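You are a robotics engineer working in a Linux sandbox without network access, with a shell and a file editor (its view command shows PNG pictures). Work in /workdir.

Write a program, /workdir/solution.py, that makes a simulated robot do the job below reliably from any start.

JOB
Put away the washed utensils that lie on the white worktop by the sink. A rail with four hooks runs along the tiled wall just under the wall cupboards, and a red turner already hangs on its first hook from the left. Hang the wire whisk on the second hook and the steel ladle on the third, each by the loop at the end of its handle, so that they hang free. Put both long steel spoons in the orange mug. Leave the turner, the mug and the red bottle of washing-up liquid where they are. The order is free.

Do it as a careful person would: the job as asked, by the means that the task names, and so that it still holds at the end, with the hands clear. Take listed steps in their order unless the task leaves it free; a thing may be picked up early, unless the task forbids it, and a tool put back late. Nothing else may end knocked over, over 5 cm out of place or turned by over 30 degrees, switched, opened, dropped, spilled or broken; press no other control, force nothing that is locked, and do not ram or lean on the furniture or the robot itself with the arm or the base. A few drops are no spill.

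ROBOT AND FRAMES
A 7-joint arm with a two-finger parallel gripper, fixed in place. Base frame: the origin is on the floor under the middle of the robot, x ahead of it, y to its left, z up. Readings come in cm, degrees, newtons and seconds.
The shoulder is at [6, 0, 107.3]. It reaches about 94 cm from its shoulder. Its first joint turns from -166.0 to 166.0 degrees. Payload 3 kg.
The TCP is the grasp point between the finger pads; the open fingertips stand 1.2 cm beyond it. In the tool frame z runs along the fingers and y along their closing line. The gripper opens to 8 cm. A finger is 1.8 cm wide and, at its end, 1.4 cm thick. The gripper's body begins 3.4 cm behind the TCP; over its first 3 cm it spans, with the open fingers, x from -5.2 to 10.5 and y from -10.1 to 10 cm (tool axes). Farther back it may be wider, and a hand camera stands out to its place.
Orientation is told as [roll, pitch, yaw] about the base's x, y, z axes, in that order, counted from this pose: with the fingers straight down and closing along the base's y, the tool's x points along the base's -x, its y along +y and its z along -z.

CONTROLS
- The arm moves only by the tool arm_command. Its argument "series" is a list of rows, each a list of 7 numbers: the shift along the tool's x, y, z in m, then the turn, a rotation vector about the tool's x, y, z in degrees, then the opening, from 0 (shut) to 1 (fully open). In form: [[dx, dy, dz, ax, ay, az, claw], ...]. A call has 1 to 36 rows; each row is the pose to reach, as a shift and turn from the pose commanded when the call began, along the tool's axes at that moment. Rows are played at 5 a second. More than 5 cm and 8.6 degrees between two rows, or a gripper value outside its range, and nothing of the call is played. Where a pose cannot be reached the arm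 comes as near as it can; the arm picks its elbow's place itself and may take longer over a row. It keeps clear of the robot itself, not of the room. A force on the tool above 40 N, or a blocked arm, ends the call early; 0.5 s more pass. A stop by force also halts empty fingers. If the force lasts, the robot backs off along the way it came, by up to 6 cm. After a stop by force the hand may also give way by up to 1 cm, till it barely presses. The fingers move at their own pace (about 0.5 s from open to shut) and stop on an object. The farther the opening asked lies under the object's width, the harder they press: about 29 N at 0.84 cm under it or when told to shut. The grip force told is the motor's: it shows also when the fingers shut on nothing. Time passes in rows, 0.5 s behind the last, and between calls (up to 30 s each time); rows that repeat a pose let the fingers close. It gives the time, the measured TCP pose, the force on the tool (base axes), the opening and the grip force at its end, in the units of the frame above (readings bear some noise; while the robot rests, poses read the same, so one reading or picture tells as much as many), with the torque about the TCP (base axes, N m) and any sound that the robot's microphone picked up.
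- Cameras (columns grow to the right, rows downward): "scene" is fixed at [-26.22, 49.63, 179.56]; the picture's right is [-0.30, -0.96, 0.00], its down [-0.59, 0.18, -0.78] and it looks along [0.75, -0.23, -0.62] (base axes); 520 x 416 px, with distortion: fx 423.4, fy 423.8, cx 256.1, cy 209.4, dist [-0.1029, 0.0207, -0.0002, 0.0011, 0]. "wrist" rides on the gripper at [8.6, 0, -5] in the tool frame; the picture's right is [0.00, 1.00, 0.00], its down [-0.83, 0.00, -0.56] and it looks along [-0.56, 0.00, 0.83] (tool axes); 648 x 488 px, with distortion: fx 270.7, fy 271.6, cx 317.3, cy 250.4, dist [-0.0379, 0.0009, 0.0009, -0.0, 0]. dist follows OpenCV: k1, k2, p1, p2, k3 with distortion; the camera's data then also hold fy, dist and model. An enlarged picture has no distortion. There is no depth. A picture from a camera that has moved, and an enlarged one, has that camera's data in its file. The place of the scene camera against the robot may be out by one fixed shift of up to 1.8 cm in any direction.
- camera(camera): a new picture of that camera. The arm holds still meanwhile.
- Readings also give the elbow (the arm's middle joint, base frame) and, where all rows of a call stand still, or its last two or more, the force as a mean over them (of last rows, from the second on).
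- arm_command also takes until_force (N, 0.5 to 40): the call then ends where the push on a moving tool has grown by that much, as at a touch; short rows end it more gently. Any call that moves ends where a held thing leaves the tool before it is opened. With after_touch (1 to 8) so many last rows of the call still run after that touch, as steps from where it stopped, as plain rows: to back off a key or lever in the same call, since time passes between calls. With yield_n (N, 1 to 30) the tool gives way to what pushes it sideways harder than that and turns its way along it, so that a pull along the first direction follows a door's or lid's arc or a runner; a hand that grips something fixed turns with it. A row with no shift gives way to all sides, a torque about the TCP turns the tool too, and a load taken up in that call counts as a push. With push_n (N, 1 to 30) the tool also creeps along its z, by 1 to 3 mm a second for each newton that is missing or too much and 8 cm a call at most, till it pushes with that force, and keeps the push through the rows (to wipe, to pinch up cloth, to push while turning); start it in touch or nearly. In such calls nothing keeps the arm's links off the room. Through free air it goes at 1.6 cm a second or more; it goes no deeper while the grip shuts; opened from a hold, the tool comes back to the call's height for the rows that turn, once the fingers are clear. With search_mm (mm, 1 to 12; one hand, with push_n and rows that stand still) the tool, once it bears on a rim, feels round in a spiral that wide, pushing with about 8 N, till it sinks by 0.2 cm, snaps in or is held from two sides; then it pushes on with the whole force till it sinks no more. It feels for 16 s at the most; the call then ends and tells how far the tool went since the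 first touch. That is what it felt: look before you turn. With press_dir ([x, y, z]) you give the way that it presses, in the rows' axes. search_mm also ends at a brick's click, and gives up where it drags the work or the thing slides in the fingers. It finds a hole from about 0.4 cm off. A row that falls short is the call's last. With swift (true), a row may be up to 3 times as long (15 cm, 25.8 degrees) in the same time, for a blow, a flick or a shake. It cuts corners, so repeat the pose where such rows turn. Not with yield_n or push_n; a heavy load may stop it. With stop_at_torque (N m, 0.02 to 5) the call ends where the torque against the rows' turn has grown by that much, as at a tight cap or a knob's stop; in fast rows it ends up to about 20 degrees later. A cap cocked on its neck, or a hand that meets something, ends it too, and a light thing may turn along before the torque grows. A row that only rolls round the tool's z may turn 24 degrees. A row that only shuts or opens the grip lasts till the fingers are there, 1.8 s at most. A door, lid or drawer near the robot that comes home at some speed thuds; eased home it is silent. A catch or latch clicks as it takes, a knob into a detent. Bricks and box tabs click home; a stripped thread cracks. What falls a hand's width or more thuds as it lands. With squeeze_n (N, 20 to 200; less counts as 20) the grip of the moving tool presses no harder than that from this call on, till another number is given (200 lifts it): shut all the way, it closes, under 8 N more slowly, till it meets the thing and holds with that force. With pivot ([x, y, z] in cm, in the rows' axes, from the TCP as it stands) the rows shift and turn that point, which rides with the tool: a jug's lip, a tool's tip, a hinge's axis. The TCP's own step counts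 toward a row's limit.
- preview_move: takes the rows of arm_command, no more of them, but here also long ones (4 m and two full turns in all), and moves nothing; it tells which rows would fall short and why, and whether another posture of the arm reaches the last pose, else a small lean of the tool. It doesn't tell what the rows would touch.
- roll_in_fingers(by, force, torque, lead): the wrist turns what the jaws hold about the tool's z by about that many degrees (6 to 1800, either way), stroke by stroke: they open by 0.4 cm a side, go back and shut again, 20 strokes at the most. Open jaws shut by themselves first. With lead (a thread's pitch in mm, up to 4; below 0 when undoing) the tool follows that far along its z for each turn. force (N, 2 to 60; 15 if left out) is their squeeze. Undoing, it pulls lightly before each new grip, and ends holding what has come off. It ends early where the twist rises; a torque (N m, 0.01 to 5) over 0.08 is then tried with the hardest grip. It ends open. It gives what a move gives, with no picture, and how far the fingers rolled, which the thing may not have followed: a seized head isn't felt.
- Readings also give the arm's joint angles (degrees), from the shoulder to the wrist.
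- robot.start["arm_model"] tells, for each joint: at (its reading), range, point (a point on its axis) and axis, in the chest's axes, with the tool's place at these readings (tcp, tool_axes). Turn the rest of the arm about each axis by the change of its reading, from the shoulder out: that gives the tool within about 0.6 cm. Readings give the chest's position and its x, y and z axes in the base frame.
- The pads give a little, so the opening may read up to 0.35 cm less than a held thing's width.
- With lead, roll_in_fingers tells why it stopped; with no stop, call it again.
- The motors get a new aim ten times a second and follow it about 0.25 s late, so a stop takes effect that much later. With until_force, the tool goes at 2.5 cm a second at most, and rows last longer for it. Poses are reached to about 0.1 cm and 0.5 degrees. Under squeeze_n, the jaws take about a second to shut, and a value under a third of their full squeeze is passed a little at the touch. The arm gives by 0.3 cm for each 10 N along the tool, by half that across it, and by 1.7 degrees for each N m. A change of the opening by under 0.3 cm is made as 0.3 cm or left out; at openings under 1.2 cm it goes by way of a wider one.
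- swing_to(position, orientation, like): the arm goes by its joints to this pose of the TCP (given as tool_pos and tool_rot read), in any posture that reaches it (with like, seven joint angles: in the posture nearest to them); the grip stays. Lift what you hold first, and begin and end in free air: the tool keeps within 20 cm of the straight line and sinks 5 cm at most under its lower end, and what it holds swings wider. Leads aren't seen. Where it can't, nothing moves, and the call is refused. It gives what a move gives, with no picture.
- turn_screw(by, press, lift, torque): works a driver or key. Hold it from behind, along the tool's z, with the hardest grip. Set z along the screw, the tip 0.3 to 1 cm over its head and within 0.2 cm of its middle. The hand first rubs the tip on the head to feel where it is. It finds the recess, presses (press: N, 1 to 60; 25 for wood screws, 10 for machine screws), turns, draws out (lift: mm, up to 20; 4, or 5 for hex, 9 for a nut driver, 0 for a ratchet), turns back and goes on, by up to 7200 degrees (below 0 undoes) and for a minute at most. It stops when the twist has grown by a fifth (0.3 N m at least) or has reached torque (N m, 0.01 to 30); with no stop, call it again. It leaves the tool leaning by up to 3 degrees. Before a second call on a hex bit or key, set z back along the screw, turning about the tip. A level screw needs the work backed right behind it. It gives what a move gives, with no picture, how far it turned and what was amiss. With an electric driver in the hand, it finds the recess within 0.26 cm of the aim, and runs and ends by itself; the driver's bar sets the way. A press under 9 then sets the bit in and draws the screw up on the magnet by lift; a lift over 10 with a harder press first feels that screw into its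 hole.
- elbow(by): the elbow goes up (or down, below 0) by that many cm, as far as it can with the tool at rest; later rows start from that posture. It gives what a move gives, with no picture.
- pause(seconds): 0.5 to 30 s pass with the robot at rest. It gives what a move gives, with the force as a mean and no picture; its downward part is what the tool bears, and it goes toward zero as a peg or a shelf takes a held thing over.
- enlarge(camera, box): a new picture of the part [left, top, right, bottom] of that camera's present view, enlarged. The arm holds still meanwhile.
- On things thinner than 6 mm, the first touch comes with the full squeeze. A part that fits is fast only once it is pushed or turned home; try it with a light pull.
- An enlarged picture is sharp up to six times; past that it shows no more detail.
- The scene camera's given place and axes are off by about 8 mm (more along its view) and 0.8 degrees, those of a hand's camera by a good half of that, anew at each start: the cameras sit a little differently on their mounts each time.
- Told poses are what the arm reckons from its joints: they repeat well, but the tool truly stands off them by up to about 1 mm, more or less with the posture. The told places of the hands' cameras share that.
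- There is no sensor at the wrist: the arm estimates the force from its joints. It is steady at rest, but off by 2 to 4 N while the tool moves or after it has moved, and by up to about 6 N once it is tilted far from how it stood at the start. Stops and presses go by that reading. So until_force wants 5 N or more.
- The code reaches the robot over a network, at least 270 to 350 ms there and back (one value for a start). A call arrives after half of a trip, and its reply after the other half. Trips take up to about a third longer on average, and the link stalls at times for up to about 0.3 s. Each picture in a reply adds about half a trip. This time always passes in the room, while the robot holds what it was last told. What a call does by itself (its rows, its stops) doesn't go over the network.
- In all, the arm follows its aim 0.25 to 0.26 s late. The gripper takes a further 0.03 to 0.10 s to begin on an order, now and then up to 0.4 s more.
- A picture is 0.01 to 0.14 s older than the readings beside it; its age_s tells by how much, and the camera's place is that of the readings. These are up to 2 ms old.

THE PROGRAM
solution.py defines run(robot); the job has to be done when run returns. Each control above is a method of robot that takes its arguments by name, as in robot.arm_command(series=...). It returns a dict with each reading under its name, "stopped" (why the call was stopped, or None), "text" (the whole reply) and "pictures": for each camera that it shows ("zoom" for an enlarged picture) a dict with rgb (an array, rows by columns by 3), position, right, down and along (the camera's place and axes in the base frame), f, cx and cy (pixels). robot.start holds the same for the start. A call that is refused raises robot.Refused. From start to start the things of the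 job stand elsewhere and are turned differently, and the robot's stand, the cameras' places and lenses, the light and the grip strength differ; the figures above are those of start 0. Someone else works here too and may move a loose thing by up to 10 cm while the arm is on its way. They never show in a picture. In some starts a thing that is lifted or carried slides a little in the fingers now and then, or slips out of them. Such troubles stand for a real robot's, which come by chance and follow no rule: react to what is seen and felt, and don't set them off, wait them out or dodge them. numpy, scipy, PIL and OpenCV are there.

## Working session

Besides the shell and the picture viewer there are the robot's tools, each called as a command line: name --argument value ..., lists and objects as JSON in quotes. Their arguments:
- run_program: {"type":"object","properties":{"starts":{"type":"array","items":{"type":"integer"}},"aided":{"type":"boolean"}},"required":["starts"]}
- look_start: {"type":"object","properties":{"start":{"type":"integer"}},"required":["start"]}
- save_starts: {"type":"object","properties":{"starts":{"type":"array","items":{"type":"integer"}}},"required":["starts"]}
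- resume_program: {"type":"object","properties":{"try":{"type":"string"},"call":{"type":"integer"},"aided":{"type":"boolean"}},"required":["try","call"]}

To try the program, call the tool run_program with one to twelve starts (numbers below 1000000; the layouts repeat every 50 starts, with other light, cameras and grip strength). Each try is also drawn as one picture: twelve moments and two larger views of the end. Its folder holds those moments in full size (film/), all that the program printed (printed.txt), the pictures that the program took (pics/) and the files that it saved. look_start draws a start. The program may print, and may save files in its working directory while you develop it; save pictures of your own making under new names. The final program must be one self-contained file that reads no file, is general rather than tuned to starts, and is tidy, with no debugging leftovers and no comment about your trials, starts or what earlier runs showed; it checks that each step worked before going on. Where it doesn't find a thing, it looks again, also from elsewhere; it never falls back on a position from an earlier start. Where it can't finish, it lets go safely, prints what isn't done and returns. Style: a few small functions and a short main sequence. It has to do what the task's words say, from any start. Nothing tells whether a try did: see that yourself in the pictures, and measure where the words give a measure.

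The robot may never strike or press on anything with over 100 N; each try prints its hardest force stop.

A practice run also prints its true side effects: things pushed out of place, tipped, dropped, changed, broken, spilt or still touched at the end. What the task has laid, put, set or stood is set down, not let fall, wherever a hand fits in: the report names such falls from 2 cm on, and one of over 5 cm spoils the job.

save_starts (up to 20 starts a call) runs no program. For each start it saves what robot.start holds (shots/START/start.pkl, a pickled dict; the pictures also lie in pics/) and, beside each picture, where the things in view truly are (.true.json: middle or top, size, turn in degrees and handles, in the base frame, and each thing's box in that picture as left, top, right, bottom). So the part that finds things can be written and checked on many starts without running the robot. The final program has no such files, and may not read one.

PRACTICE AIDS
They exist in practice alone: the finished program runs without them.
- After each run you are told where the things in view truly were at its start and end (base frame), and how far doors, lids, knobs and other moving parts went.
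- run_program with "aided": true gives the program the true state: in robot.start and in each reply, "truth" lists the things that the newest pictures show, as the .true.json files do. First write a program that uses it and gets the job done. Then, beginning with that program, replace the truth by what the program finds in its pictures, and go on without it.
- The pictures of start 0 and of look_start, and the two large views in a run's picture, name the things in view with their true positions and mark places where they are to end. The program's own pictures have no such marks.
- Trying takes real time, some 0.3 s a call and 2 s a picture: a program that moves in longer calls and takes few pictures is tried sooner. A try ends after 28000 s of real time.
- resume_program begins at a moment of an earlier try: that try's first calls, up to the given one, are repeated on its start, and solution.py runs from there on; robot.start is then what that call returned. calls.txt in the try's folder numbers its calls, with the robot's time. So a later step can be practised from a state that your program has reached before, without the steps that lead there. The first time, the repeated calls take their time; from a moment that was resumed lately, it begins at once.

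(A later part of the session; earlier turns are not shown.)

```bash
cd /workdir; cat src/a_geometry.py src/b_model.py src/c_arm.py
```

```text
"""Hang the whisk and the ladle on their hooks and stand both long spoons in the mug.

Lengths are in cm, angles in degrees and poses are 4 x 4 matrices.  Once the kitchen has been found in the
pictures, all is reckoned in its frame: x towards the wall, y to the left along it, z up from the floor, with
the origin under the second hook.
"""
import collections
import contextlib
import copy
import itertools

import cv2
import numpy as np
from scipy import ndimage
from scipy.spatial.transform import Rotation

X, Y, Z = np.eye(3)
RANDOM = np.random.default_rng(0)


class Failed(Exception):
    """A step did not work."""


# ---------------------------------------------------------------- geometry

def unit(v):
    return np.asarray(v, float) / np.linalg.norm(v, axis=-1, keepdims=True)


def pose(position=(0, 0, 0), axes=np.eye(3)):
    T = np.eye(4)
    T[:3, :3], T[:3, 3] = axes, position
    return T


def turn(axis, angle):
    return pose(axes=Rotation.from_rotvec(np.asarray(axis, float) * angle, degrees=True).as_matrix())


def nudge(six):
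    """The pose made of a shift and a rotation vector."""
    return pose(six[:3]) @ turn(six[3:], 1)


def as_six(T):
    return np.r_[T[:3, 3], Rotation.from_matrix(T[:3, :3]).as_rotvec(degrees=True)]


def between(A, B):
    """Pose B as seen from pose A."""
    return np.linalg.solve(A, B)


def back(tool, distance):
    return tool @ pose(-distance * Z)


def heading(v):
    return np.degrees(np.arctan2(v[1], v[0]))


def carry(T, points):
    return np.asarray(points, float) @ T[:3, :3].T + T[:3, 3]


def carry_balls(T, balls):
    return np.c_[carry(T, balls[:, :3]), balls[:, 3]]


def ball_row(first, last, count):
    """Balls (x, y, z, radius) evenly spaced from one to another."""
    return np.linspace(first, last, count)


def glide(A, B, step, swivel):
    """Poses after A up to B, at most so many cm and degrees apart."""
    six = as_six(between(A, B))
    count = int(max(np.linalg.norm(six[:3]) / step, np.linalg.norm(six[3:]) / swivel)) + 1
    return [A @ nudge(six * (k + 1) / count) for k in range(count)]


# ---------------------------------------------------------------- the arm and the kitchen as bodies

LINKS = [(0, 0, 0), (0, 0, -90), (0, 31.6, 90), (8.25, 0, 90), (-8.25, 38.4, -90), (0, 0, 90), (8.8, 0, 90)]
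SENSE, ZERO = np.array([1, 1, 1, -1, 1, -1, 1]), np.array([0, 0, 0, 0, 0, 180, 180])
LOWEST, HIGHEST = np.array([-160, -95, -160, 33, -160, -29, -206]), np.array([160, 95, 160, 169, 160, 157, 116])
SHOULDER, WRIST_TO_TCP = np.array([6, 0, 107.3]), 20.7
FINGERS_DOWN = np.diag([-1.0, 1, -1])
ARM_BALLS = {2: [(0, 0, -18, 6.2), (0, 0, -10, 6.2), (4, 2, -4, 6.2), (8.25, 5, 0, 6)],
             3: [(0, 0, 5, 6), (-4, 4, 1, 6.2), (-8.25, 10, 0, 6.2)],
             4: [(0, 0, -22, 6), (0, 4, -18, 5), (0, 8, -13, 3.8), (0, 9, -8, 3.8), (0, 8.3, 0, 5.2), (0, 4, 0, 5.4)],
             5: [(0, 0, 0.8, 5.2), (8.8, 4.3, 0, 5.3), (8.8, -1.5, 0, 4.8)]}
HAND_BALLS = np.vstack([ball_row((0, -8.3, z, 2.1), (0, 8.3, z, 2.1), 9) for z in (-5.2, -8.2)]
                       + [[(0, 0, -13.5, 5), (0, 7.5, -12, 2.8), (0, -7.5, -12, 2.8), (-3.8, 0, -6.4, 2.9),
                           (5.5, 0, -8, 1.4), (9.4, 0, -6.2, 2.4)]])
STAND_BALLS = np.vstack([ball_row((4, 0, 80, 11), (6, 0, 107, 10), 4), ball_row((-16, 17, 76, 5.5), (-16, 17, 150, 5.5), 14),
                         ball_row((-13, 10, 155, 9), (-13, 26, 155, 9), 3)])

WORKTOP = 91.0
FRONT, RIGHT_END, WALL = -56.2, -92.3, 5.5
SINK = (-46.7, 3.3, -6.8, 46.2)
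FURNITURE = np.array([                                 # boxes: lowest corner, highest corner
    [(FRONT, -300, 0), (99, 300, WORKTOP)],
    [(FRONT - 4, -300, 0), (99, 300, 86)],             # handles of the floor units
    [(WALL, -300, 0), (99, 300, 300)],
    [(-27.8, -300, 151.5), (99, 300, 300)],            # wall cupboards
    [(-32.5, -300, 155), (99, 300, 300)],              # their handles
    [(1.2, -30, 146), (99, 20, 150)],                  # rail
    [(-22.5, 18, 110), (3, 23, 128.5)],                # tap
    [(-5, 10, 91), (3, 26, 112)],
    [(-22, 32, 91), (99, 300, 128)],                   # second tap and soap
    [(-60, 50, 91), (99, 300, 135)],                   # things beyond the sink
    [(-1.5, 8.3, 119), (2, 11.7, 144)],                # turner
    [(-2, 6, 110), (2, 14, 120)],
    [(-7, -42.5, 91), (2, -33, 114)],                  # bottle
    [(-25.2, -67.5, 91), (99, -44.2, 117)],            # waste dryer
    [(-28.5, -60.5, 110), (-24, -51, 116)],            # the handle of its lid
    [(-25, -91, 91), (99, -69.5, 132.5)],              # water purifier
    [(-39, -91, 116), (99, -69.5, 132.5)],
    [(-37.5, -88.5, 91), (99, -71.5, 93.3)],           # its tray
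    [(-60, -300, 0), (99, -93, 104)],                  # things on the next table
    [(-30, -300, 0), (99, -91, 150)]])


def link_poses(base, joints):
    """For n postures, the poses of the seven links and of the tool: n x 8 x 4 x 4."""
    angles = np.radians(np.atleast_2d(joints) * SENSE + ZERO)
    T, poses = base @ pose(SHOULDER), []
    for (length, offset, twist), c, s in zip(LINKS, np.cos(angles.T), np.sin(angles.T)):
        ct, st = np.cos(np.radians(twist)), np.sin(np.radians(twist))
        step = np.tile([[0, 0, 0, length], [0, 0, -st, -st * offset], [0, 0, ct, ct * offset], [0, 0, 0, 1]], (len(c), 1, 1))
        step[:, :3, :2] = np.array([[c, -s], [s * ct, c * ct], [s * st, c * st]]).transpose(2, 0, 1)
        T = T @ step
        poses.append(T)
    return np.stack(poses + [T @ pose(WRIST_TO_TCP * Z)], 1)


def solve_joints(base, goal, seeds, rounds=40):
    """The postures near the seeds that bring the tool to the goal, and which of them do."""
    joints = np.array(np.atleast_2d(seeds), float)
    for _ in range(rounds):
        links = link_poses(base, joints)
        tool = links[:, 7]
        miss = np.c_[(goal[:3, 3] - tool[:, :3, 3]) / 30,
                     Rotation.from_matrix(goal[:3, :3] @ tool[:, :3, :3].transpose(0, 2, 1)).as_rotvec()]
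        there = np.abs(miss).max(1) < 0.002
        if there.all():
            break
        axes = links[:, :7, :3, 2] * SENSE[:, None]
        J = np.concatenate([np.cross(axes, tool[:, None, :3, 3] - links[:, :7, :3, 3]) / 30, axes], 2)
        J[((joints <= LOWEST) | (joints >= HIGHEST)) & (RANDOM.random(joints.shape) < 0.7)] = 0
        step = (J @ np.linalg.solve(J.transpose(0, 2, 1) @ J + 0.001 * np.eye(6), miss[..., None]))[..., 0]
        step *= 0.5 / np.maximum(np.abs(step).max(1, keepdims=True), 0.5)
        joints = np.clip(joints + np.degrees(step), LOWEST, HIGHEST)
    return joints, there


def placed(poses, balls):
    """Balls that ride on each of n poses: n x balls x 4."""
    balls = np.asarray(balls, float)
    centres = balls[:, :3] @ poses[:, :3, :3].transpose(0, 2, 1) + poses[:, None, :3, 3]
    return np.concatenate([centres, np.broadcast_to(balls[:, 3:], centres.shape[:2] + (1,))], 2)


def gap_to_boxes(balls, boxes):
    x, y, z = (np.maximum(boxes[:, 0, k] - balls[..., k, None], balls[..., k, None] - boxes[:, 1, k]) for k in range(3))
    distance = np.sqrt(sum(np.maximum(outside, 0) ** 2 for outside in (x, y, z))) + np.minimum(np.maximum(np.maximum(x, y), z), 0)
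    return (distance.min(-1) - balls[..., 3]).min(-1, initial=99)


def gap_to_balls(balls, others):
    a, b = balls[..., :3], others[..., :3].swapaxes(-1, -2)
    distance = np.sqrt(np.abs((a ** 2).sum(-1, keepdims=True) + (b ** 2).sum(-2, keepdims=True) - 2 * a @ b))
    return ((distance - others[..., None, :, 3]).min(-1, initial=99) - balls[..., 3]).min(-1, initial=99)


def finger_balls(opening):
    return np.array([(x, side * (opening / 2 + y), z, r) for side in (-1, 1)
                     for x, y, z, r in ((0.3, 0.7, 0.5, 0.7), (-0.3, 0.7, 0.5, 0.7), (0, 0.7, -0.5, 0.9), (0, 1.7, -2.2, 1.2))])


# ---------------------------------------------------------------- moving

NO_BALLS = np.zeros((0, 4))
MOST_ELBOW_LEAN = 0.55                                 # the sine of it; farther out the robot picks postures of its own
OVER_THINGS = WORKTOP + 9                              # between places the hand keeps above all that lies about
SAFE = np.array([(FRONT + 12, -70, 0), (0, SINK[2] - 20, 118)])    # what slips in this box falls a short way, onto the worktop


def connect(ends, free):
    """A chain of postures between two, by two random trees that grow together; empty if they don't."""
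    trees = [[[end]] for end in ends]
    for attempt in range(1500):
        sample = ends[0] + RANDOM.random() * (ends[1] - ends[0]) + RANDOM.normal(0, min(8 + attempt / 3, 60), 7)
        sample, reached = np.clip(sample, LOWEST, HIGHEST), []
        for tree in trees:
            branch = min(tree, key=lambda way: np.linalg.norm(way[-1] - sample))
            nearer = branch[-1] + 20 * unit(sample - branch[-1] + 1e-9)
            if free(branch[-1], sample):
                tree.append(branch + [sample])
                reached.append(tree[-1])
            elif free(branch[-1], nearer):
                tree.append(branch + [nearer])
        if len(reached) == 2:
            return reached[0] + reached[1][-2::-1]
    return []


def shortened(way, free):
    """The chain of postures, with its corners left out or pulled in as far as there is room."""
    for _ in range(30 * len(way)):
        k = RANDOM.integers(1, len(way) - 1)
        corner = way[k] + RANDOM.random(7) ** 2 * ((way[k - 1] + way[k + 1]) / 2 - way[k])
        if len(way) > 3 and free(way[k - 1], way[k + 1]):
            del way[k]
        elif free(way[k - 1], corner, way[k + 1]):
            way[k] = corner
    return way


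class Arm:
    """The robot, with what is known of the room round it."""

    def __init__(self, robot):
        self.robot = robot
        self.base = np.eye(4)                          # the robot's place in the kitchen
        self.mount = np.eye(4)                         # the hand camera's true place, seen from its told one
        self.clutter = {}                              # balls round each loose thing, by name
        self.holding, self.held = None, np.eye(4)      # the name of the held thing and its pose in the tool's frame
        self.load = NO_BALLS                           # balls round it, in the same frame
        self.refused = []                              # postures that the robot would not go to
        self.reading = robot.start
        self.told = self.measured()                    # the pose last commanded, in the robot's frame
        self.opening = min(8.0, self.width)

    def measured(self):
        axes = Rotation.from_euler("xyz", self.reading["tool_rot"], degrees=True).as_matrix() @ FINGERS_DOWN
        return pose(self.reading["tool_pos"], axes)

    tool = property(lambda self: self.base @ self.measured())
    aim = property(lambda self: self.base @ self.told)
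    joints = property(lambda self: np.array(self.reading["joint angles"], float))
    width = property(lambda self: self.reading["gripper_width"])

    @contextlib.contextmanager
    def allowing(self, name):
        """For a while, let the hand come to the named thing."""
        balls = self.clutter.pop(name)
        try:
            yield
        finally:
            self.clutter[name] = balls

    @contextlib.contextmanager
    def leaving_by(self, *poses):
        """Should a step fail meanwhile, first take the tool away through these poses."""
        try:
            yield
        except Failed:
            self.move(*poses, step=1)
            raise

    def emptied(self):
        """A twin for planning that leaves the load out."""
        twin = copy.copy(self)
        twin.load = NO_BALLS
        return twin

    def tool_for(self, place):
        """The tool's pose that puts the held thing in this one."""
        return place @ np.linalg.inv(self.held)

    def gap(self, balls, boxes=FURNITURE):
        """For n sets of balls, the room that each leaves."""
        around = np.vstack([carry_balls(self.base, STAND_BALLS[4:]), *self.clutter.values()])
        return np.minimum(gap_to_boxes(balls, boxes), gap_to_balls(balls, around))

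    def hand_room(self, tools, opening=None):
        """For n poses of the tool, the room round the hand and its load.  Only the fingers may touch the worktop."""
        fingers = np.vstack([finger_balls(self.opening if opening is None else opening), self.load])
        return np.minimum(self.gap(placed(tools, HAND_BALLS)), self.gap(placed(tools, fingers), FURNITURE[2:]) + 0.3)

    def room(self, joints, opening=None, above=0):
        """For n postures, the room round the arm, its hand and its load; the last two also keep above a height."""
        links = link_poses(self.base, joints)
        limbs = {k: placed(links[:, k], balls) for k, balls in ARM_BALLS.items()}
        hand, load = placed(links[:, 7], np.vstack([HAND_BALLS, finger_balls(self.opening)])), placed(links[:, 7], self.load)
        trunk = np.concatenate([limbs[2], placed(np.tile(self.base, (len(links), 1, 1)), STAND_BALLS[:4])], 1)
        return np.min([self.hand_room(links[:, 7], opening), self.gap(np.concatenate([*limbs.values()], 1)) - 1,
                       gap_to_balls(np.concatenate([limbs[5], hand], 1), trunk) - 1,
                       gap_to_balls(load, np.concatenate([trunk, limbs[3], limbs[4]], 1)),
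                       np.concatenate([hand, load], 1).dot([0, 0, 1, -1]).min(1) - above,
                       60 * (MOST_ELBOW_LEAN - np.abs(links[:, 3, 2, 2])),
                       *[np.abs(joints - posture).max(1) / 4 - 2 for posture in self.refused]], 0)

    def ranked(self, tools, costs, opening=None):
        """The numbers of those poses that are free and within reach, the cheapest and most comfortable first."""
        tools = np.array(tools)
        wrist = tools[:, :3, 3] - WRIST_TO_TCP * tools[:, :3, 2] - carry(self.base, SHOULDER)
        reach = np.hypot((wrist * tools[:, :3, 2]).sum(1), np.linalg.norm(np.cross(wrist, tools[:, :3, 2]), axis=1) - LINKS[6][0])
        room = self.hand_room(tools, opening)
        costs = costs + 2 * np.exp(-np.maximum(room, 0)) + np.exp((np.abs(reach - 47) - 23) / 2)
        return [k for k in np.argsort(costs) if room[k] > 0.4 and 20 < reach[k] < 70.8]

    def plan(self, ways, opening, away=0):
        """Of the ways, which come best first, an early one that the arm follows with ease: its number and first posture.

        At the end of a way the hand lets go and draws back by 'away'."""
        options, empty = [], self.emptied()
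        for number, way in enumerate(ways):
            if options and len(options) > 4 * (min(options)[0] - 1):
                break
            poses = [T for A, B in zip(way, way[1:]) for T in glide(A, B, 3, 10)]
            retreat = glide(way[-1], back(way[-1], away), 3, 10)
            if min(self.hand_room(np.array([way[0], *poses]), opening).min(), empty.hand_room(np.array(retreat), opening).min()) > 0.3:
                starts = self.postures(way[0])
                paths = self.follow(starts[self.room(starts, opening) > 0.3][:12], poses + retreat)
                rooms = np.array([min(self.room(path[:-len(retreat)], opening).min(), empty.room(path, opening).min()) for path in paths])
                costs = [self.strain(path).max() + np.abs(path[0] - self.joints).mean() / 100 for path in paths] + np.exp(-rooms)
                if (rooms > 0.3).any():
                    best = np.argmin(costs + 99 * (rooms <= 0.3))
                    options.append((costs[best] + len(options) / 10, number, paths[best][0]))
        if not options:
            raise Failed("the arm can't get there")
        return min(options)[1:]

    def postures(self, goal, count=60):
        """Postures that put the tool at the goal, the handiest first."""
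        seeds = RANDOM.uniform(LOWEST, HIGHEST, (count, 7))
        reach = carry(np.linalg.inv(self.base), goal[:3, 3]) - SHOULDER
        seeds[:, :3] = RANDOM.normal((np.degrees(np.arctan2(reach[1], reach[0])), 10, 0), (35, 30, 45), (count, 3))
        seeds[0] = self.joints
        joints, there = solve_joints(self.base, goal, np.clip(seeds, LOWEST, HIGHEST))
        joints = joints[there]
        return joints[np.argsort(self.strain(joints) + np.abs(joints - self.joints).mean(1) / 100)]

    def strain(self, joints):
        """How near postures are to the joints' limits, to a straight wrist and to a dropped elbow."""
        slack = np.minimum(joints - LOWEST, HIGHEST - joints)
        elbow = link_poses(self.base, joints)[:, 3, 2, 3]
        return np.exp(-slack / 8).sum(1) + np.exp(-(joints[:, 5] / 12) ** 2) / 2 + (140 - elbow) / 25

    def follow(self, starts, poses):
        """The postures that the arm passes through along the poses, from each of the starts from which it can."""
        paths = starts[:, None]
        for goal in poses:
            joints, there = solve_joints(self.base, goal, paths[:, -1], 12)
            paths = np.hstack([paths, joints[:, None]])[there & (np.abs(joints - paths[:, -1]).max(1) < 30)]
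        return paths

    def go_along(self, joints, poses):
        """How many of the poses the arm gets through with ease from this posture, and its posture there."""
        for count, goal in enumerate(poses):
            paths = self.follow(joints[None], [goal])
            if (not len(paths) or np.minimum(paths[0, 1] - LOWEST, HIGHEST - paths[0, 1]).min() < 2
                    or self.room(paths[0, 1:], above=OVER_THINGS)[0] < min(2, self.room(paths[0, :1])[0] - 0.1)):
                return count, joints
            joints = paths[0, 1]
        return len(poses), joints

    def route(self, goal, stray):
        """Postures on a free way from the present one to the goal, if one is found.  A load may stray so far from where it is safe."""
        ends = np.array([self.joints, goal])
        at_ends = self.room(ends, above=OVER_THINGS)
        middle = lambda joints: placed(link_poses(self.base, joints)[:, 7], self.load)[..., :3].mean(1) if len(self.load) else SAFE
        bounds = np.vstack([SAFE, middle(ends)])

        def free(*corners):
            line = np.vstack([np.linspace(a, b, int(np.abs(b - a).max() / 2) + 2) for a, b in zip(corners, corners[1:])])
            from_ends = np.abs(line[:, None] - ends).max(2)
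            return ((np.abs(middle(line) - (bounds.min(0) + bounds.max(0)) / 2) < np.ptp(bounds, axis=0) / 2 + stray).all()
                    and (self.room(line, above=OVER_THINGS) > np.minimum(3, (at_ends - 0.3 + from_ends / 12).min(1))).all())

        return list(ends) if free(*ends) else shortened(connect(ends, free), free)

    def swing(self, start, goal):
        """Go straight in the joints, in steps that are the shorter the less room there is; tells whether the arm did."""
        line = np.linspace(start, goal, 9)
        tools = link_poses(np.eye(4), line)[:, 7]
        places = tools[:, :3, 3]
        bulge = np.linalg.norm(places - np.linspace(places[0], places[-1], 9), axis=1).max()
        if np.abs(goal - start).max() > max(22, 4 * self.room(line).min()) or bulge > 6 or places[:, 2].min() < places[[0, -1], 2].min() - 2:
            return self.swing(start, line[4]) and self.swing(line[4], goal)
        with contextlib.suppress(self.robot.Refused):
            angles = Rotation.from_matrix(tools[-1, :3, :3] @ FINGERS_DOWN).as_euler("xyz", degrees=True)
            self.reading = self.robot.swing_to(position=places[-1].tolist(), orientation=angles.tolist(), like=goal.tolist())
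            self.arrived(tools[-1])
            if np.abs(self.joints - goal)[3:].max() < 8:
                return True
        note("refused", start, goal, self.joints)
        self.refused.append(goal)
        return False

    def arrived(self, told, may_stop=False):
        off = as_six(between(told, self.measured()))
        short = np.linalg.norm(off[:3]) > 0.8 or np.linalg.norm(off[3:]) > 4
        self.told = self.measured() if self.reading["stopped"] or short else told
        if (self.reading["stopped"] or short) and not may_stop:
            raise Failed(f"the arm stopped: {self.reading['stopped'] or 'short of its aim'}")

    def travel(self, goal):
        for stray in (2, 6, 12, 99, 99):
            way = self.route(goal, stray)
            if way and all(self.swing(start, end) for start, end in zip(way, way[1:])):
                return
        raise Failed("the arm finds no way there")

    def move(self, *poses, step=4.0, swivel=8.0, openings=(), **options):
        """Take the tool through the poses in straight lines, then the fingers through the openings."""
        rows = [(T, self.opening) for A, B in zip((self.aim, *poses), poses) for T in glide(A, B, step, swivel)]
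        rows += [(poses[-1] if poses else self.aim, opening) for opening in openings]
        self.opening = rows[-1][1]
        for k in range(0, len(rows), 36):
            series = [[*(as_six(between(self.aim, T)) / (100, 100, 100, 1, 1, 1)), opening / 8] for T, opening in rows[k:k + 36]]
            self.reading = self.robot.arm_command(series=np.array(series).tolist(), **options)
            self.arrived(between(self.base, rows[k:k + 36][-1][0]), may_stop=bool(options))
            if self.reading["stopped"]:
                break

    def approach(self, goal):
        """Go near things, slowly enough to stop gently at one that is not where it seems."""
        self.move(goal, step=0.5, until_force=14)
        if self.reading["stopped"]:
            raise Failed("the hand met something on its way")

    def release(self, openings, distance):
        """Open the fingers step by step and draw the hand straight back."""
        self.move(openings=openings)
        self.holding, self.load = None, NO_BALLS
        self.move(back(self.aim, distance), step=1.5)

    def look(self, points=None, margin=1.0):
        """A picture from the hand camera, enlarged round the points if any are given."""
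        if points is None:
            return View(self, self.robot.camera(camera="wrist")["pictures"]["wrist"])
        start = self.robot.start["pictures"]["wrist"]
        size = np.array(start["rgb"].shape[1::-1])
        seen = carry(np.linalg.inv(self.tool @ self.lens), np.atleast_2d(points))
        pixels = start["f"] * seen[:, :2] / seen[:, 2:] + (start["cx"], start["cy"])
        half = np.ptp(pixels, axis=0) / 2 + margin * start["f"] / seen[:, 2].min()
        half = size * np.clip((half / size).max(), 1 / 12, 0.499)
        middle = np.clip((pixels.max(0) + pixels.min(0)) / 2, half, size - half)
        box = np.r_[middle - half, middle + half].round().astype(int).tolist()
        return View(self, self.robot.enlarge(camera="wrist", box=box)["pictures"]["zoom"])

    @property
    def lens(self):
        """The hand camera's pose in the tool's frame."""
        start = self.robot.start
        axes = Rotation.from_euler("xyz", start["tool_rot"], degrees=True).as_matrix() @ FINGERS_DOWN
        return between(pose(start["tool_pos"], axes), camera_pose(start["pictures"]["wrist"])) @ self.mount

    def face(self, target, eyes, rolls=range(0, 360, 30)):
        """Go with the empty hand where its camera looks at the target from the first of the eyes that it can get to, and open it."""
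        for eye in eyes:
            along = unit(np.subtract(target, eye))
            right = unit(np.cross(along, Z + 0.01 * X))
            upright = pose(eye, np.c_[right, np.cross(along, right), along])
            joints = np.vstack([self.postures(upright @ turn(Z, roll) @ turn(X, -12) @ np.linalg.inv(self.lens), 8) for roll in rolls])
            joints = joints[self.room(joints, 8, OVER_THINGS) > 2]
            if len(joints):
                break
        else:
            raise Failed("no free place to look from")
        self.travel(joints[np.argmin(self.strain(joints) + np.abs(joints - self.joints).mean(1) / 25)])
        if self.opening < 8:
            self.move(openings=(8, 8))
```

```bash
cd /workdir; cat src/d_view.py src/e_kitchen.py src/f_things.py
```

```text
# ---------------------------------------------------------------- seeing

def camera_pose(picture):
    axes = np.column_stack([picture[k] for k in ("right", "down", "along")])
    return pose(picture["position"], Rotation.from_matrix(axes).as_matrix())


class View:
    """A picture from the hand camera, without distortion and with the hand itself masked out."""

    def __init__(self, arm, picture):
        self.arm, self.told, self.tool, self.cache = arm, camera_pose(picture), arm.measured(), {}
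        self.riding = False
        self.focal = np.array([picture["f"], picture.get("fy", picture["f"])])
        self.centre = np.array([picture["cx"], picture["cy"]])
        self.rgb = np.ascontiguousarray(picture["rgb"])
        if "dist" in picture:
            K = np.r_[np.c_[np.diag(self.focal), self.centre], [Z]]
            self.rgb = cv2.undistort(self.rgb, K, np.array(picture["dist"], float))
        self.dark = np.median(self.rgb) < 25
        if self.dark:                                  # it is mostly grain then, so four pixels are made one
            self.rgb = 8 * cv2.resize(self.rgb.astype(np.float32), None, fx=0.5, fy=0.5, interpolation=cv2.INTER_AREA)
            self.focal, self.centre = self.focal / 2, self.centre / 2 - 0.25
        self.shade = np.log(self.rgb.mean(2, dtype=np.float32) + 12)
        self.mask = np.ones(self.shade.shape, np.uint8)
        self.hide(carry_balls(arm.tool, ball_row((2.5, -9, -4.4, 1.15), (2.5, 9, -4.4, 1.15), 37)))
        self.with_fingers = self.mask
        self.hide(carry_balls(arm.tool, finger_balls(arm.width)))

    @property
    def pose(self):
        return (np.linalg.inv(self.tool) if self.riding else self.arm.base) @ self.told @ self.arm.mount

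    def in_hand(self):
        """The same view in the tool's frame, for the fingers and what they hold."""
        twin = copy.copy(self)
        twin.riding, twin.mask, twin.cache = True, self.with_fingers, {}
        return twin

    def in_colour(self):
        """The same view with orange for dark."""
        twin, logs = copy.copy(self), np.log(self.rgb.astype(np.float32) + 12)
        twin.shade, twin.cache = (logs[..., 2] - logs[..., 0]) / 2, {}
        return twin

    def hide(self, balls):
        """Leave out what these balls cover."""
        self.mask, self.cache = self.mask.copy(), {}
        for pixel, depth, radius in zip(*self.project(balls[:, :3]), balls[:, 3]):
            if depth > 1:
                cv2.circle(self.mask, tuple(pixel.astype(int)), int((radius + 0.5) * self.focal[0] / depth), 0, -1)

    def project(self, points):
        """Pixels and depths of points."""
        seen = carry(np.linalg.inv(self.pose), points)
        return self.focal * seen[..., :2] / np.maximum(seen[..., 2:], 0.01) + self.centre, seen[..., 2]

    def sample(self, image, points):
        """What an image that goes with this view holds at a 2-D array of points; 0 out of view."""
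        pixels = np.clip(self.project(points)[0], -9, 9999).astype(np.float32)
        return cv2.remap(image, pixels, None, cv2.INTER_LINEAR)

    def shows(self, points):
        """The share of the points that are in view."""
        return self.sample(self.mask, np.reshape(points, (1, -1, 3))).mean()

    def slopes(self, blur):
        """The gradient of the brightness less its soft part, which shadows make, measured against the contrast nearby."""
        if blur not in self.cache:
            sharp = self.shade - ndimage.gaussian_filter(self.shade, 2.5 * blur)
            slope = np.dstack([ndimage.gaussian_filter(sharp, blur, order) for order in ((0, 1), (1, 0))]) * blur * 1.5
            nearby = np.sqrt(ndimage.gaussian_filter((slope ** 2).sum(2), 3 * blur))
            self.cache[blur] = slope * (self.mask / (nearby + 0.012))[..., None]
        return self.cache[blur]

    def flat_slopes(self, grid):
        """The direction of the brightness's gradient on a level grid."""
        slope = np.dstack([ndimage.gaussian_filter(self.sample(self.shade, grid), 0.8, order) for order in ((1, 0), (0, 1))])
        return slope * cv2.erode(self.sample(self.mask, grid), np.ones((5, 5)))[..., None] / (np.linalg.norm(slope, axis=2, keepdims=True) + 0.025)

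    def edge_fit(self, outline, poses, blur, flipped, slack):
        """How well each point of an outline lies on an edge, give or take so many blurs, for each of n poses: n x points.

        A row of an outline is a point on a rod's axis, the rod's direction, its radius, whose sign picks the side,
        and the face of a flat part that it borders, for the sides change places when that is seen from behind.
        The thing should be darker than its ground; the reverse counts by the factor 'flipped'."""
        seen = (np.linalg.inv(self.pose) @ poses).astype(np.float32)
        axes, outline = seen[:, :3, :3].transpose(0, 2, 1), outline.astype(np.float32)
        points = outline[:, :3] @ axes + seen[:, None, :3, 3]
        across = np.cross(outline[:, 3:6] @ axes, points)
        across /= np.linalg.norm(across, axis=2, keepdims=True) + 1e-6
        across[(outline[:, 7:] @ axes * points).sum(2) > 0] *= -1
        points += across * outline[:, 6:7]
        pixels = self.focal * points[..., :2] / np.maximum(points[..., 2:], 0.01) + self.centre
        outward = across[..., :2] * np.sign(outline[:, 6:7]) / (np.linalg.norm(across[..., :2], axis=2, keepdims=True) + 1e-6)
        pixels, best = np.clip(pixels, -999, 9999).astype(np.float32), -9
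        for k in np.linspace(-slack, slack, 2 * int(np.ceil(slack / 2)) + 1).tolist():
            slope = cv2.remap(self.slopes(blur), pixels + k * blur * outward, None, cv2.INTER_LINEAR)
            rise = slope[..., 0] * outward[..., 0] + slope[..., 1] * outward[..., 1]
            skew = np.abs(slope[..., 0] * outward[..., 1] - slope[..., 1] * outward[..., 0])
            best = np.maximum(best, (np.maximum(rise, -flipped * rise) - skew) * (1 - (k / (slack + 2)) ** 2))
        return best


def edge(*corners, spacing=0.4):
    """The outline of an edge through the corners, with the darker side on its right as seen from above."""
    return rod(*[(*corner, 1e-4) for corner in corners], spacing=spacing, sides=(1,))


def rod(*corners, spacing=0.4, sides=(1, -1), face=(0, 0, 0)):
    """The outline of a round rod through the corners (x, y, z, radius)."""
    corners = np.array(corners, float)
    run = np.r_[0, np.cumsum(np.linalg.norm(np.diff(corners[:, :3], axis=0), axis=1))]
    knots = np.linspace(0, run[-1], int(run[-1] / spacing) + 2)
    line = np.column_stack([np.interp(knots, run, column) for column in corners.T])
    middle, direction = (line[1:] + line[:-1]) / 2, unit(np.diff(line[:, :3], axis=0))
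    return np.vstack([np.c_[middle[:, :3], direction, side * middle[:, 3], np.tile(face, (len(middle), 1))] for side in sides])


def moved(T, outline):
    return np.c_[carry(T, outline[:, :3]), outline[:, 3:6] @ T[:3, :3].T, outline[:, 6], outline[:, 7:] @ T[:3, :3].T]


def arc(radius_x, radius_y, first=360, last=0, count=17):
    angles = np.radians(np.linspace(first, last, count))
    return np.c_[radius_x * np.cos(angles), radius_y * np.sin(angles), np.zeros(count)]


def match(views, outline, poses, blur, flipped=0.5, slack=0):
    return np.mean([view.edge_fit(outline, poses, blur, flipped, slack).mean(1) for view in views], 0)


def likeliest(found):
    """Of pairs of a pose and a score, that with the highest score."""
    return max(found, key=lambda one: one[1])


def nudges(sixes):
    poses = np.tile(np.eye(4), (len(sixes), 1, 1))
    poses[:, :3, 3], poses[:, :3, :3] = sixes[:, :3], Rotation.from_rotvec(sixes[:, 3:], degrees=True).as_matrix()
    return poses


def fit(views, outline, start, spread, blur=1.1, flipped=0.5, tries=4, toll=0.002):
    """The pose near the start at which an outline matches best, and how well.

    It is sought within a spread along and about the start's axes; to go that far along one costs the toll."""
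    spread, found = np.asarray(spread, float), []
    pixels = [views[0].project(carry(start @ T, outline[::5, :3]))[0] for T in nudges(RANDOM.normal(0, spread, (20, 6)))]
    widest = np.clip(2 * np.median(np.linalg.norm(np.std(pixels, 0), axis=1)) / blur, 2, 16)
    for attempt in range(tries):
        mean, scatter = RANDOM.normal(0, 0.5 * (attempt > 0), 6), np.eye(6)
        for slack in [*np.geomspace(widest, 2, int(np.log2(widest)))[attempt % 2:], 0]:
            for _ in range(6):
                draws = np.vstack([mean, RANDOM.multivariate_normal(mean, scatter, 120)])
                scores = match(views, outline, start @ nudges(draws * spread), blur, flipped, slack) - (draws ** 2 * toll).sum(1)
                elite = draws[np.argsort(-scores)[:15]]
                scatter = 0.15 * scatter + (elite - mean).T @ (elite - mean) / len(elite)
                mean = elite.mean(0)
            scatter = 4 * scatter + 0.002 * np.eye(6)
        found.append((start @ nudge(elite[0] * spread), scores.max()))
    return likeliest(found)


def flat_grid(corners, height, cell):
    xs, ys = (np.arange(low, high, cell) for low, high in zip(*corners))
    return np.stack(np.meshgrid(xs, ys, [height], indexing="ij"), -1)[:, :, 0]


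def search(slopes, grid, outline, yaws, count):
    """The likeliest poses of a flat outline, given the slopes of the brightness on a level grid."""
    cell = grid[1, 0, 0] - grid[0, 0, 0]
    reach = int(np.linalg.norm(outline[:, :2], axis=1).max() / cell + np.abs(outline[:, 6]).max() / cell) + 2
    best, best_yaw = np.zeros(grid.shape[:2]), np.zeros(grid.shape[:2])
    for yaw in yaws:
        turned = moved(turn(Z, yaw), outline)
        outward = np.cross(Z, turned[:, 3:6])
        cells = ((turned[:, :3] + outward * outline[:, 6:7]) / cell).round().astype(int) + reach
        stencil = np.zeros((2 * reach + 1, 2 * reach + 1, 3), np.float32)
        stencil[cells[:, 0], cells[:, 1]] = outward * np.sign(outline[:, 6:7])
        scores = sum(cv2.filter2D(slopes[..., k], -1, stencil[..., k], borderType=cv2.BORDER_CONSTANT) for k in (0, 1))
        scores /= np.count_nonzero(stencil.any(2))
        best_yaw[scores > best] = yaw
        best = np.maximum(best, scores)
    found = []
    for _ in range(count):
        j, i = cv2.minMaxLoc(best)[3]
        found.append(pose(grid[i, j]) @ turn(Z, best_yaw[i, j]))
        cv2.circle(best, (j, i), 8, 0, -1)
    return found


# ---------------------------------------------------------------- the camera's seat and the kitchen's place

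PAD = np.array([(0.865, 4.15, 0.92), (0.865, 4.92, 0.92), (0.865, 4.94, -0.6), (0.865, 4.83, -0.6), (-0.865, 4.83, -0.6), (-0.865, 4, -0.6)])
PADS_OUTLINE = np.vstack([edge(*PAD, spacing=0.06), edge(*PAD[::-1] * (1, -1, 1), spacing=0.06)])
KITCHEN_OUTLINE = np.vstack([
    edge((FRONT, 60, WORKTOP), (FRONT, RIGHT_END, WORKTOP), (-26, RIGHT_END, WORKTOP), spacing=2),
    edge(*[(SINK[i], SINK[j], WORKTOP + 0.1) for i, j in ((1, 2), (0, 2), (0, 3), (1, 3))], spacing=1.5),
    edge((-24.2, -67, WORKTOP), (-24.2, -45, WORKTOP), spacing=1.5),
    edge((-37, -86, WORKTOP), (-37, -74, WORKTOP), spacing=1.5)])


def calibrate(arm, views):
    """Find how the hand camera truly sits, from where it sees the pads of the open fingers."""
    along = pose(axes=arm.lens[:3, :3])
    pads, _ = fit([view.in_hand() for view in views], moved(np.linalg.inv(along), PADS_OUTLINE), along, (0.35, 0.35, 0.5, 0, 0, 0.6), flipped=0)
    arm.mount = arm.mount @ between(arm.lens, along @ between(pads, arm.lens))


def find_kitchen(view):
    """The likeliest poses of the kitchen in the robot's frame, by the edges of the worktop and of the sink."""
    grid = flat_grid(((-20, -130), (130, 130)), WORKTOP, 1)
    middle = pose((-45, -20, WORKTOP))
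    guesses = search(view.flat_slopes(grid), grid, moved(np.linalg.inv(middle), KITCHEN_OUTLINE), np.arange(-60, 150, 1.5), 6)
    return [refine_kitchen([view], guess @ np.linalg.inv(middle)) for guess in guesses]


def refine_kitchen(views, guess):
    middle = pose((-45, -20, 0))
    outline = moved(np.linalg.inv(middle), KITCHEN_OUTLINE)
    return fit(views, outline, guess @ middle, (0.8, 0.8, 0, 0, 0, 0.8), flipped=0, tries=1)[0] @ np.linalg.inv(middle)



# ---------------------------------------------------------------- the things

class Kind:
    """A kind of thing.  Its origin is at the end of its handle, and its x axis points out of that end."""

    def __init__(self, outline, balls, rests, width=0.0, shown=None, play=None):
        self.outline, self.balls = np.vstack(outline), np.vstack(balls)
        self.rests = [pose((WORKTOP + height) * Z) @ turn(Y, pitch) @ turn(X, roll) for height, pitch, roll in rests]  # the usual one first
        self.width, self.opening = width, width + 1.8  # where it is gripped
        self.shown, self.play = shown, play            # the outline that shows in the hand, and the slips that it can tell


def strip(*corners, spacing=0.4, rim=1e-4):
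    """The outline of a flat strip, given the corners of its left edge with x growing."""
    left = np.array([(x, y - rim, z, rim) for x, y, z in corners])
    return np.vstack([rod(*side, spacing=spacing, sides=(1,), face=Z) for side in (left, left[::-1] * (1, -1, 1, 1))])


WHISK = Kind([rod((-11.3, 0, 0, 1.03), (-1, 0, 0, 1.03)), edge((-0.8, 0.9, 0), (-0.8, -0.9, 0), spacing=0.15),
              rod((-26.3, 0, 0, 2.35), (-24, 0, 0, 2.75), (-22, 0, 0, 2.55), (-20, 0, 0, 2.1), (-16, 0, 0, 1.15), (-12, 0, 0, 0.6), spacing=0.6)],
             [ball_row((-3, 0, 0, 1.1), (-16, 0, 0, 1.1), 8), ball_row((-19, 0, 0, 2), (-25, 0, 0, 3.2), 4)],
             [(0.98, 4.1, 0)], width=2.08, shown=rod((-5, 0, 0, 1.04), (-1.1, 0, 0, 1.04), spacing=0.1), play=(0, 0.15, 0, 0, 0, 0.4))
WHISK_LOOP = np.vstack([rod((-0.6, 0, -0.43, 0.1), *np.c_[carry(turn(X, 90), arc(0.5, 0.5, -90, 90, 9)), np.full(9, 0.1)], (-0.6, 0, 0.43, 0.1), spacing=0.06),
                        rod((-6, 0, 0, 1.04), (-1.1, 0, 0, 1.04), spacing=0.12)])
DOME = np.array([(-0.98, 1, 0.17), (-0.88, 0.92, 0.17), (-0.78, 0.77, 0.17), (-0.61, 0.48, 0.17), (-0.545, 0.25, 0.17)])
WHISK_END = np.vstack([edge(*DOME, spacing=0.04), edge(*DOME[::-1] * (1, -1, 1), spacing=0.04)])
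LADLE_STRIP = [(-17.4, 0.53, 0.9), (-16, 0.55, 0.87), (-15, 0.565, 0.87), (-13, 0.6, 0.87), (-11, 0.645, 0.87), (-9.3, 0.688, 0.87)]
LADLE_ROLLED = np.array([(1.6, -4.3, 30), (1.55, -1.3, 54), (1.2, 5, 84), (1.3, 11.6, 115), (1.3, 16.8, 150)])
LADLE_BOWL = np.array([-26, 0, 5.3])
LADLE = Kind([strip((-22, 0.5, 1.1), *LADLE_STRIP, (-5, 0.83, 0.87), (-2.4, 0.96, 0.87), (0.3, 1.02, 0.87), rim=0.1),
              moved(pose((-25.3, 0, 5.5)) @ turn(Y, 86), rod(*np.c_[arc(4, 4, count=33), np.full(33, 0.05)], spacing=0.5, sides=(1,), face=Z)),
              rod((-27.8, 0, 5.2, 3.7), (-25.5, 0, 5.5, 4.1), spacing=0.3)],
             [ball_row((-3, 0, 0.9, 1), (-24, 0, 1.2, 1), 12), carry_balls(pose((-27, 0, 5.3)) @ turn(Y, 82), np.c_[arc(2.3, 2.3, count=7), np.full(7, 2.3)])],
             [(1.6, -5.3, 0), (1, 19, 180), *LADLE_ROLLED, *LADLE_ROLLED * (1, 1, -1)],
             width=1.14, shown=strip(*LADLE_STRIP, spacing=0.1), play=(0, 0.2, 0.4, 0, 7, 0.7))
BOWL = 18.35                                           # from the end of a spoon's handle to the middle of its bowl
SPOON_HANDLE = strip((-15.8, 0.29, 0), (0, 0.46, 0), spacing=0.5)
SPOON = Kind([SPOON_HANDLE, moved(pose(-BOWL * X), edge(*arc(2.58, 1.98, 345, 15), spacing=0.3)), edge((0, 0.46, 0), (0, -0.46, 0), spacing=0.15)],
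             [ball_row((-0.4, 0, 0, 0.5), (-15.4, 0, 0, 0.5), 16), np.c_[arc(1.8, 1.2, count=9) - BOWL * X, np.full(9, 0.8)]],
             [(0.3, 1.2, 0)], width=0.82, play=(0.5, 0.2, 0, 0, 0, 0.8),
             shown=np.vstack([SPOON_HANDLE, edge((0, 0.46, 0), (0, -0.46, 0), spacing=0.06)]))
MUG_HANDLE = np.array([(4.2, 0, -1.5, 0.55), (6.4, 0, -1.5, 0.55), (7.3, 0, -2.6, 0.55), (7.2, 0, -5, 0.55), (6, 0, -6.6, 0.55), (4.2, 0, -7, 0.55)])
MUG = Kind([rod(*np.c_[arc(3.88, 3.88, count=49), np.full(49, 0.18)], spacing=0.2), rod((0, 0, -8, 3.9), (0, 0, -0.5, 4)), rod(*MUG_HANDLE, spacing=0.25)],
           [np.c_[arc(3.3, 3.3, count=13) - (0, 0, z), np.full(13, 1)] for z in (0.8, 2.8, 4.8, 6.8)] + [MUG_HANDLE + (0, 0, 0, 0.4)],
           [(9.3, 0, 0)])
SINK_BOX = [(SINK[0], SINK[2], 0), (SINK[1], SINK[3], 99)]
SINK_RIM = np.vstack([ball_row((SINK[0] + 0.5, SINK[2] + 0.5, WORKTOP, 0.5), (*corner, WORKTOP, 0.5), 50)      # it looks much like a handle
                      for corner in ((SINK[1], SINK[2] + 0.5), (SINK[0] + 0.5, SINK[3]))])
WORK_AREA = ((FRONT - 12, RIGHT_END - 6), (WALL - 1, 0))


def on_worktop(points, margin):
    balls = np.c_[points, np.full(len(points), margin)]
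    return points[:, 0].min() > FRONT + margin and points[:, 1].min() > RIGHT_END + margin and gap_to_boxes(balls, np.array([SINK_BOX])) > 0


def may_lie(kind, place):
    """Whether the worktop bears a thing in this pose, with nothing in its way."""
    balls = carry_balls(place, kind.balls)
    return on_worktop(np.average(balls[:, :3], 0, balls[:, 3])[None], -1.5) and gap_to_boxes(balls, FURNITURE[2:]) > -2


def level(place):
    """The frame on the floor under a thing, with its heading."""
    return pose(place[:3, 3] * (1, 1, 0)) @ turn(Z, heading(place[:3, 0]))


def roll_of(place):
    """By how much a thing is rolled about its handle."""
    return np.degrees(np.arctan2(place[2, 1], place[2, 2]))


def settle(view, kind, guess, spread=1.0, tries=4):
    """The pose near the guess in which a thing lies on the worktop, and how well it matches there."""
    middle = level(guess) @ pose(kind.outline[:, :3].mean(0) * (1, 1, 0) + WORKTOP * Z)
    found, score = fit([view], moved(between(middle, guess), kind.outline), middle, np.multiply((0.8, 0.4, 0, 0, 0, 2.5), spread), tries=tries)
    return found @ between(middle, guess), score


def likeness(views, kind, place):
    """How well a thing in this pose agrees with the views; the weakest quarter of its outline counts most."""
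    outline = kind.outline
    shown = sum(view.sample(view.mask, carry(place, outline[None, :, :3]))[0].astype(float) for view in views)
    scores = sum(view.edge_fit(outline, place[None], 1.1, 0.5, 1)[0] for view in views) / np.maximum(shown, 1)
    left = outline[:, 1] + outline[:, 3] * outline[:, 6] > 0
    quarters = 2 * left + (outline[:, 0] > np.median(outline[:, 0]))
    return (scores.mean() + min(scores[quarters == k].mean() for k in range(4))) / 2


def bare_grid(height):
    """A level grid at a height over the worktop, and which of its cells are clear of its edges and of the furniture."""
    grid = flat_grid(WORK_AREA, WORKTOP, 0.35)
    bare = gap_to_boxes(np.dstack([grid, np.ones(grid.shape[:2])])[:, :, None], np.r_[FURNITURE[2:], [SINK_BOX]]) > 0
    return grid + height * Z, bare & (np.abs(grid[..., 0] - FRONT) > 1) & (grid[..., 1] > RIGHT_END + 1)


def sightings(views, kind):
    """Poses in which a thing of this kind may lie on the worktop, each with how well it matches."""
    grid, bare = bare_grid(np.median(carry(kind.rests[0], kind.outline[:, :3])[:, 2]) - WORKTOP)
    for view in views:
        for guess in search(view.flat_slopes(grid) * bare[..., None], grid, kind.outline, range(0, 360, 3), 3):
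            place = settle(view, kind, level(guess) @ kind.rests[0], 0.6, 1)[0]
            yield place, likeness(views, kind, place)


def dark_patches(views):
    """The three darkest patches of the size of the ladle's bowl: the points under them, and how dark they are."""
    grid, bare = bare_grid(4.3)
    shown = np.array([view.sample(view.mask, grid) * bare * (grid[..., 0] > FRONT) for view in views])
    shades = [ndimage.gaussian_filter(view.sample(view.shade, grid), 0.7) for view in views]
    dark = np.clip([2 * cv2.morphologyEx(shade, cv2.MORPH_BLACKHAT, np.ones((33, 33))) - 0.6 for shade in shades], 0, 1)
    patches = ndimage.gaussian_filter((shown * dark).sum(0) / np.maximum(shown.sum(0), 1), 6)
    for _ in range(3):
        _, darkness, _, (j, i) = cv2.minMaxLoc(patches)
        cv2.circle(patches, (j, i), 16, 0, -1)
        yield grid[i, j] * (1, 1, 0), darkness


def ladle_sightings(views):
    """The ladle may have rolled on its bowl, so that is sought first, and then the handle all round it."""
    around = np.array([[turn(Z, yaw) @ pose(-carry(rest, LADLE_BOWL) * (1, 1, 0)) @ rest for yaw in np.arange(0, 360, 1.5)] for rest in LADLE.rests])
    for patch, darkness in dark_patches(views):
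        poses = pose(patch) @ around
        scores = np.array([match(views, LADLE.outline, row, 1.1, slack=4) for row in poses])
        for k, view in itertools.product(np.argsort(-scores.max(1))[:4], views):
            place = settle(view, LADLE, poses[k, scores[k].argmax()], 0.6, 1)[0]
            astray = np.linalg.norm((carry(place, LADLE_BOWL) - patch)[:2])
            yield place, (scores[k].max() + likeness(views, LADLE, place)) / 2 - 0.03 * astray ** 2 + 0.4 * (darkness - 0.5)


def spot(views, kind):
    """The pose in which a thing of this kind most likely lies on the worktop, and how well it matches."""
    found = ladle_sightings(views) if kind is LADLE else sightings(views, kind)
    return likeliest((place, score * may_lie(kind, place)) for place, score in found)
```

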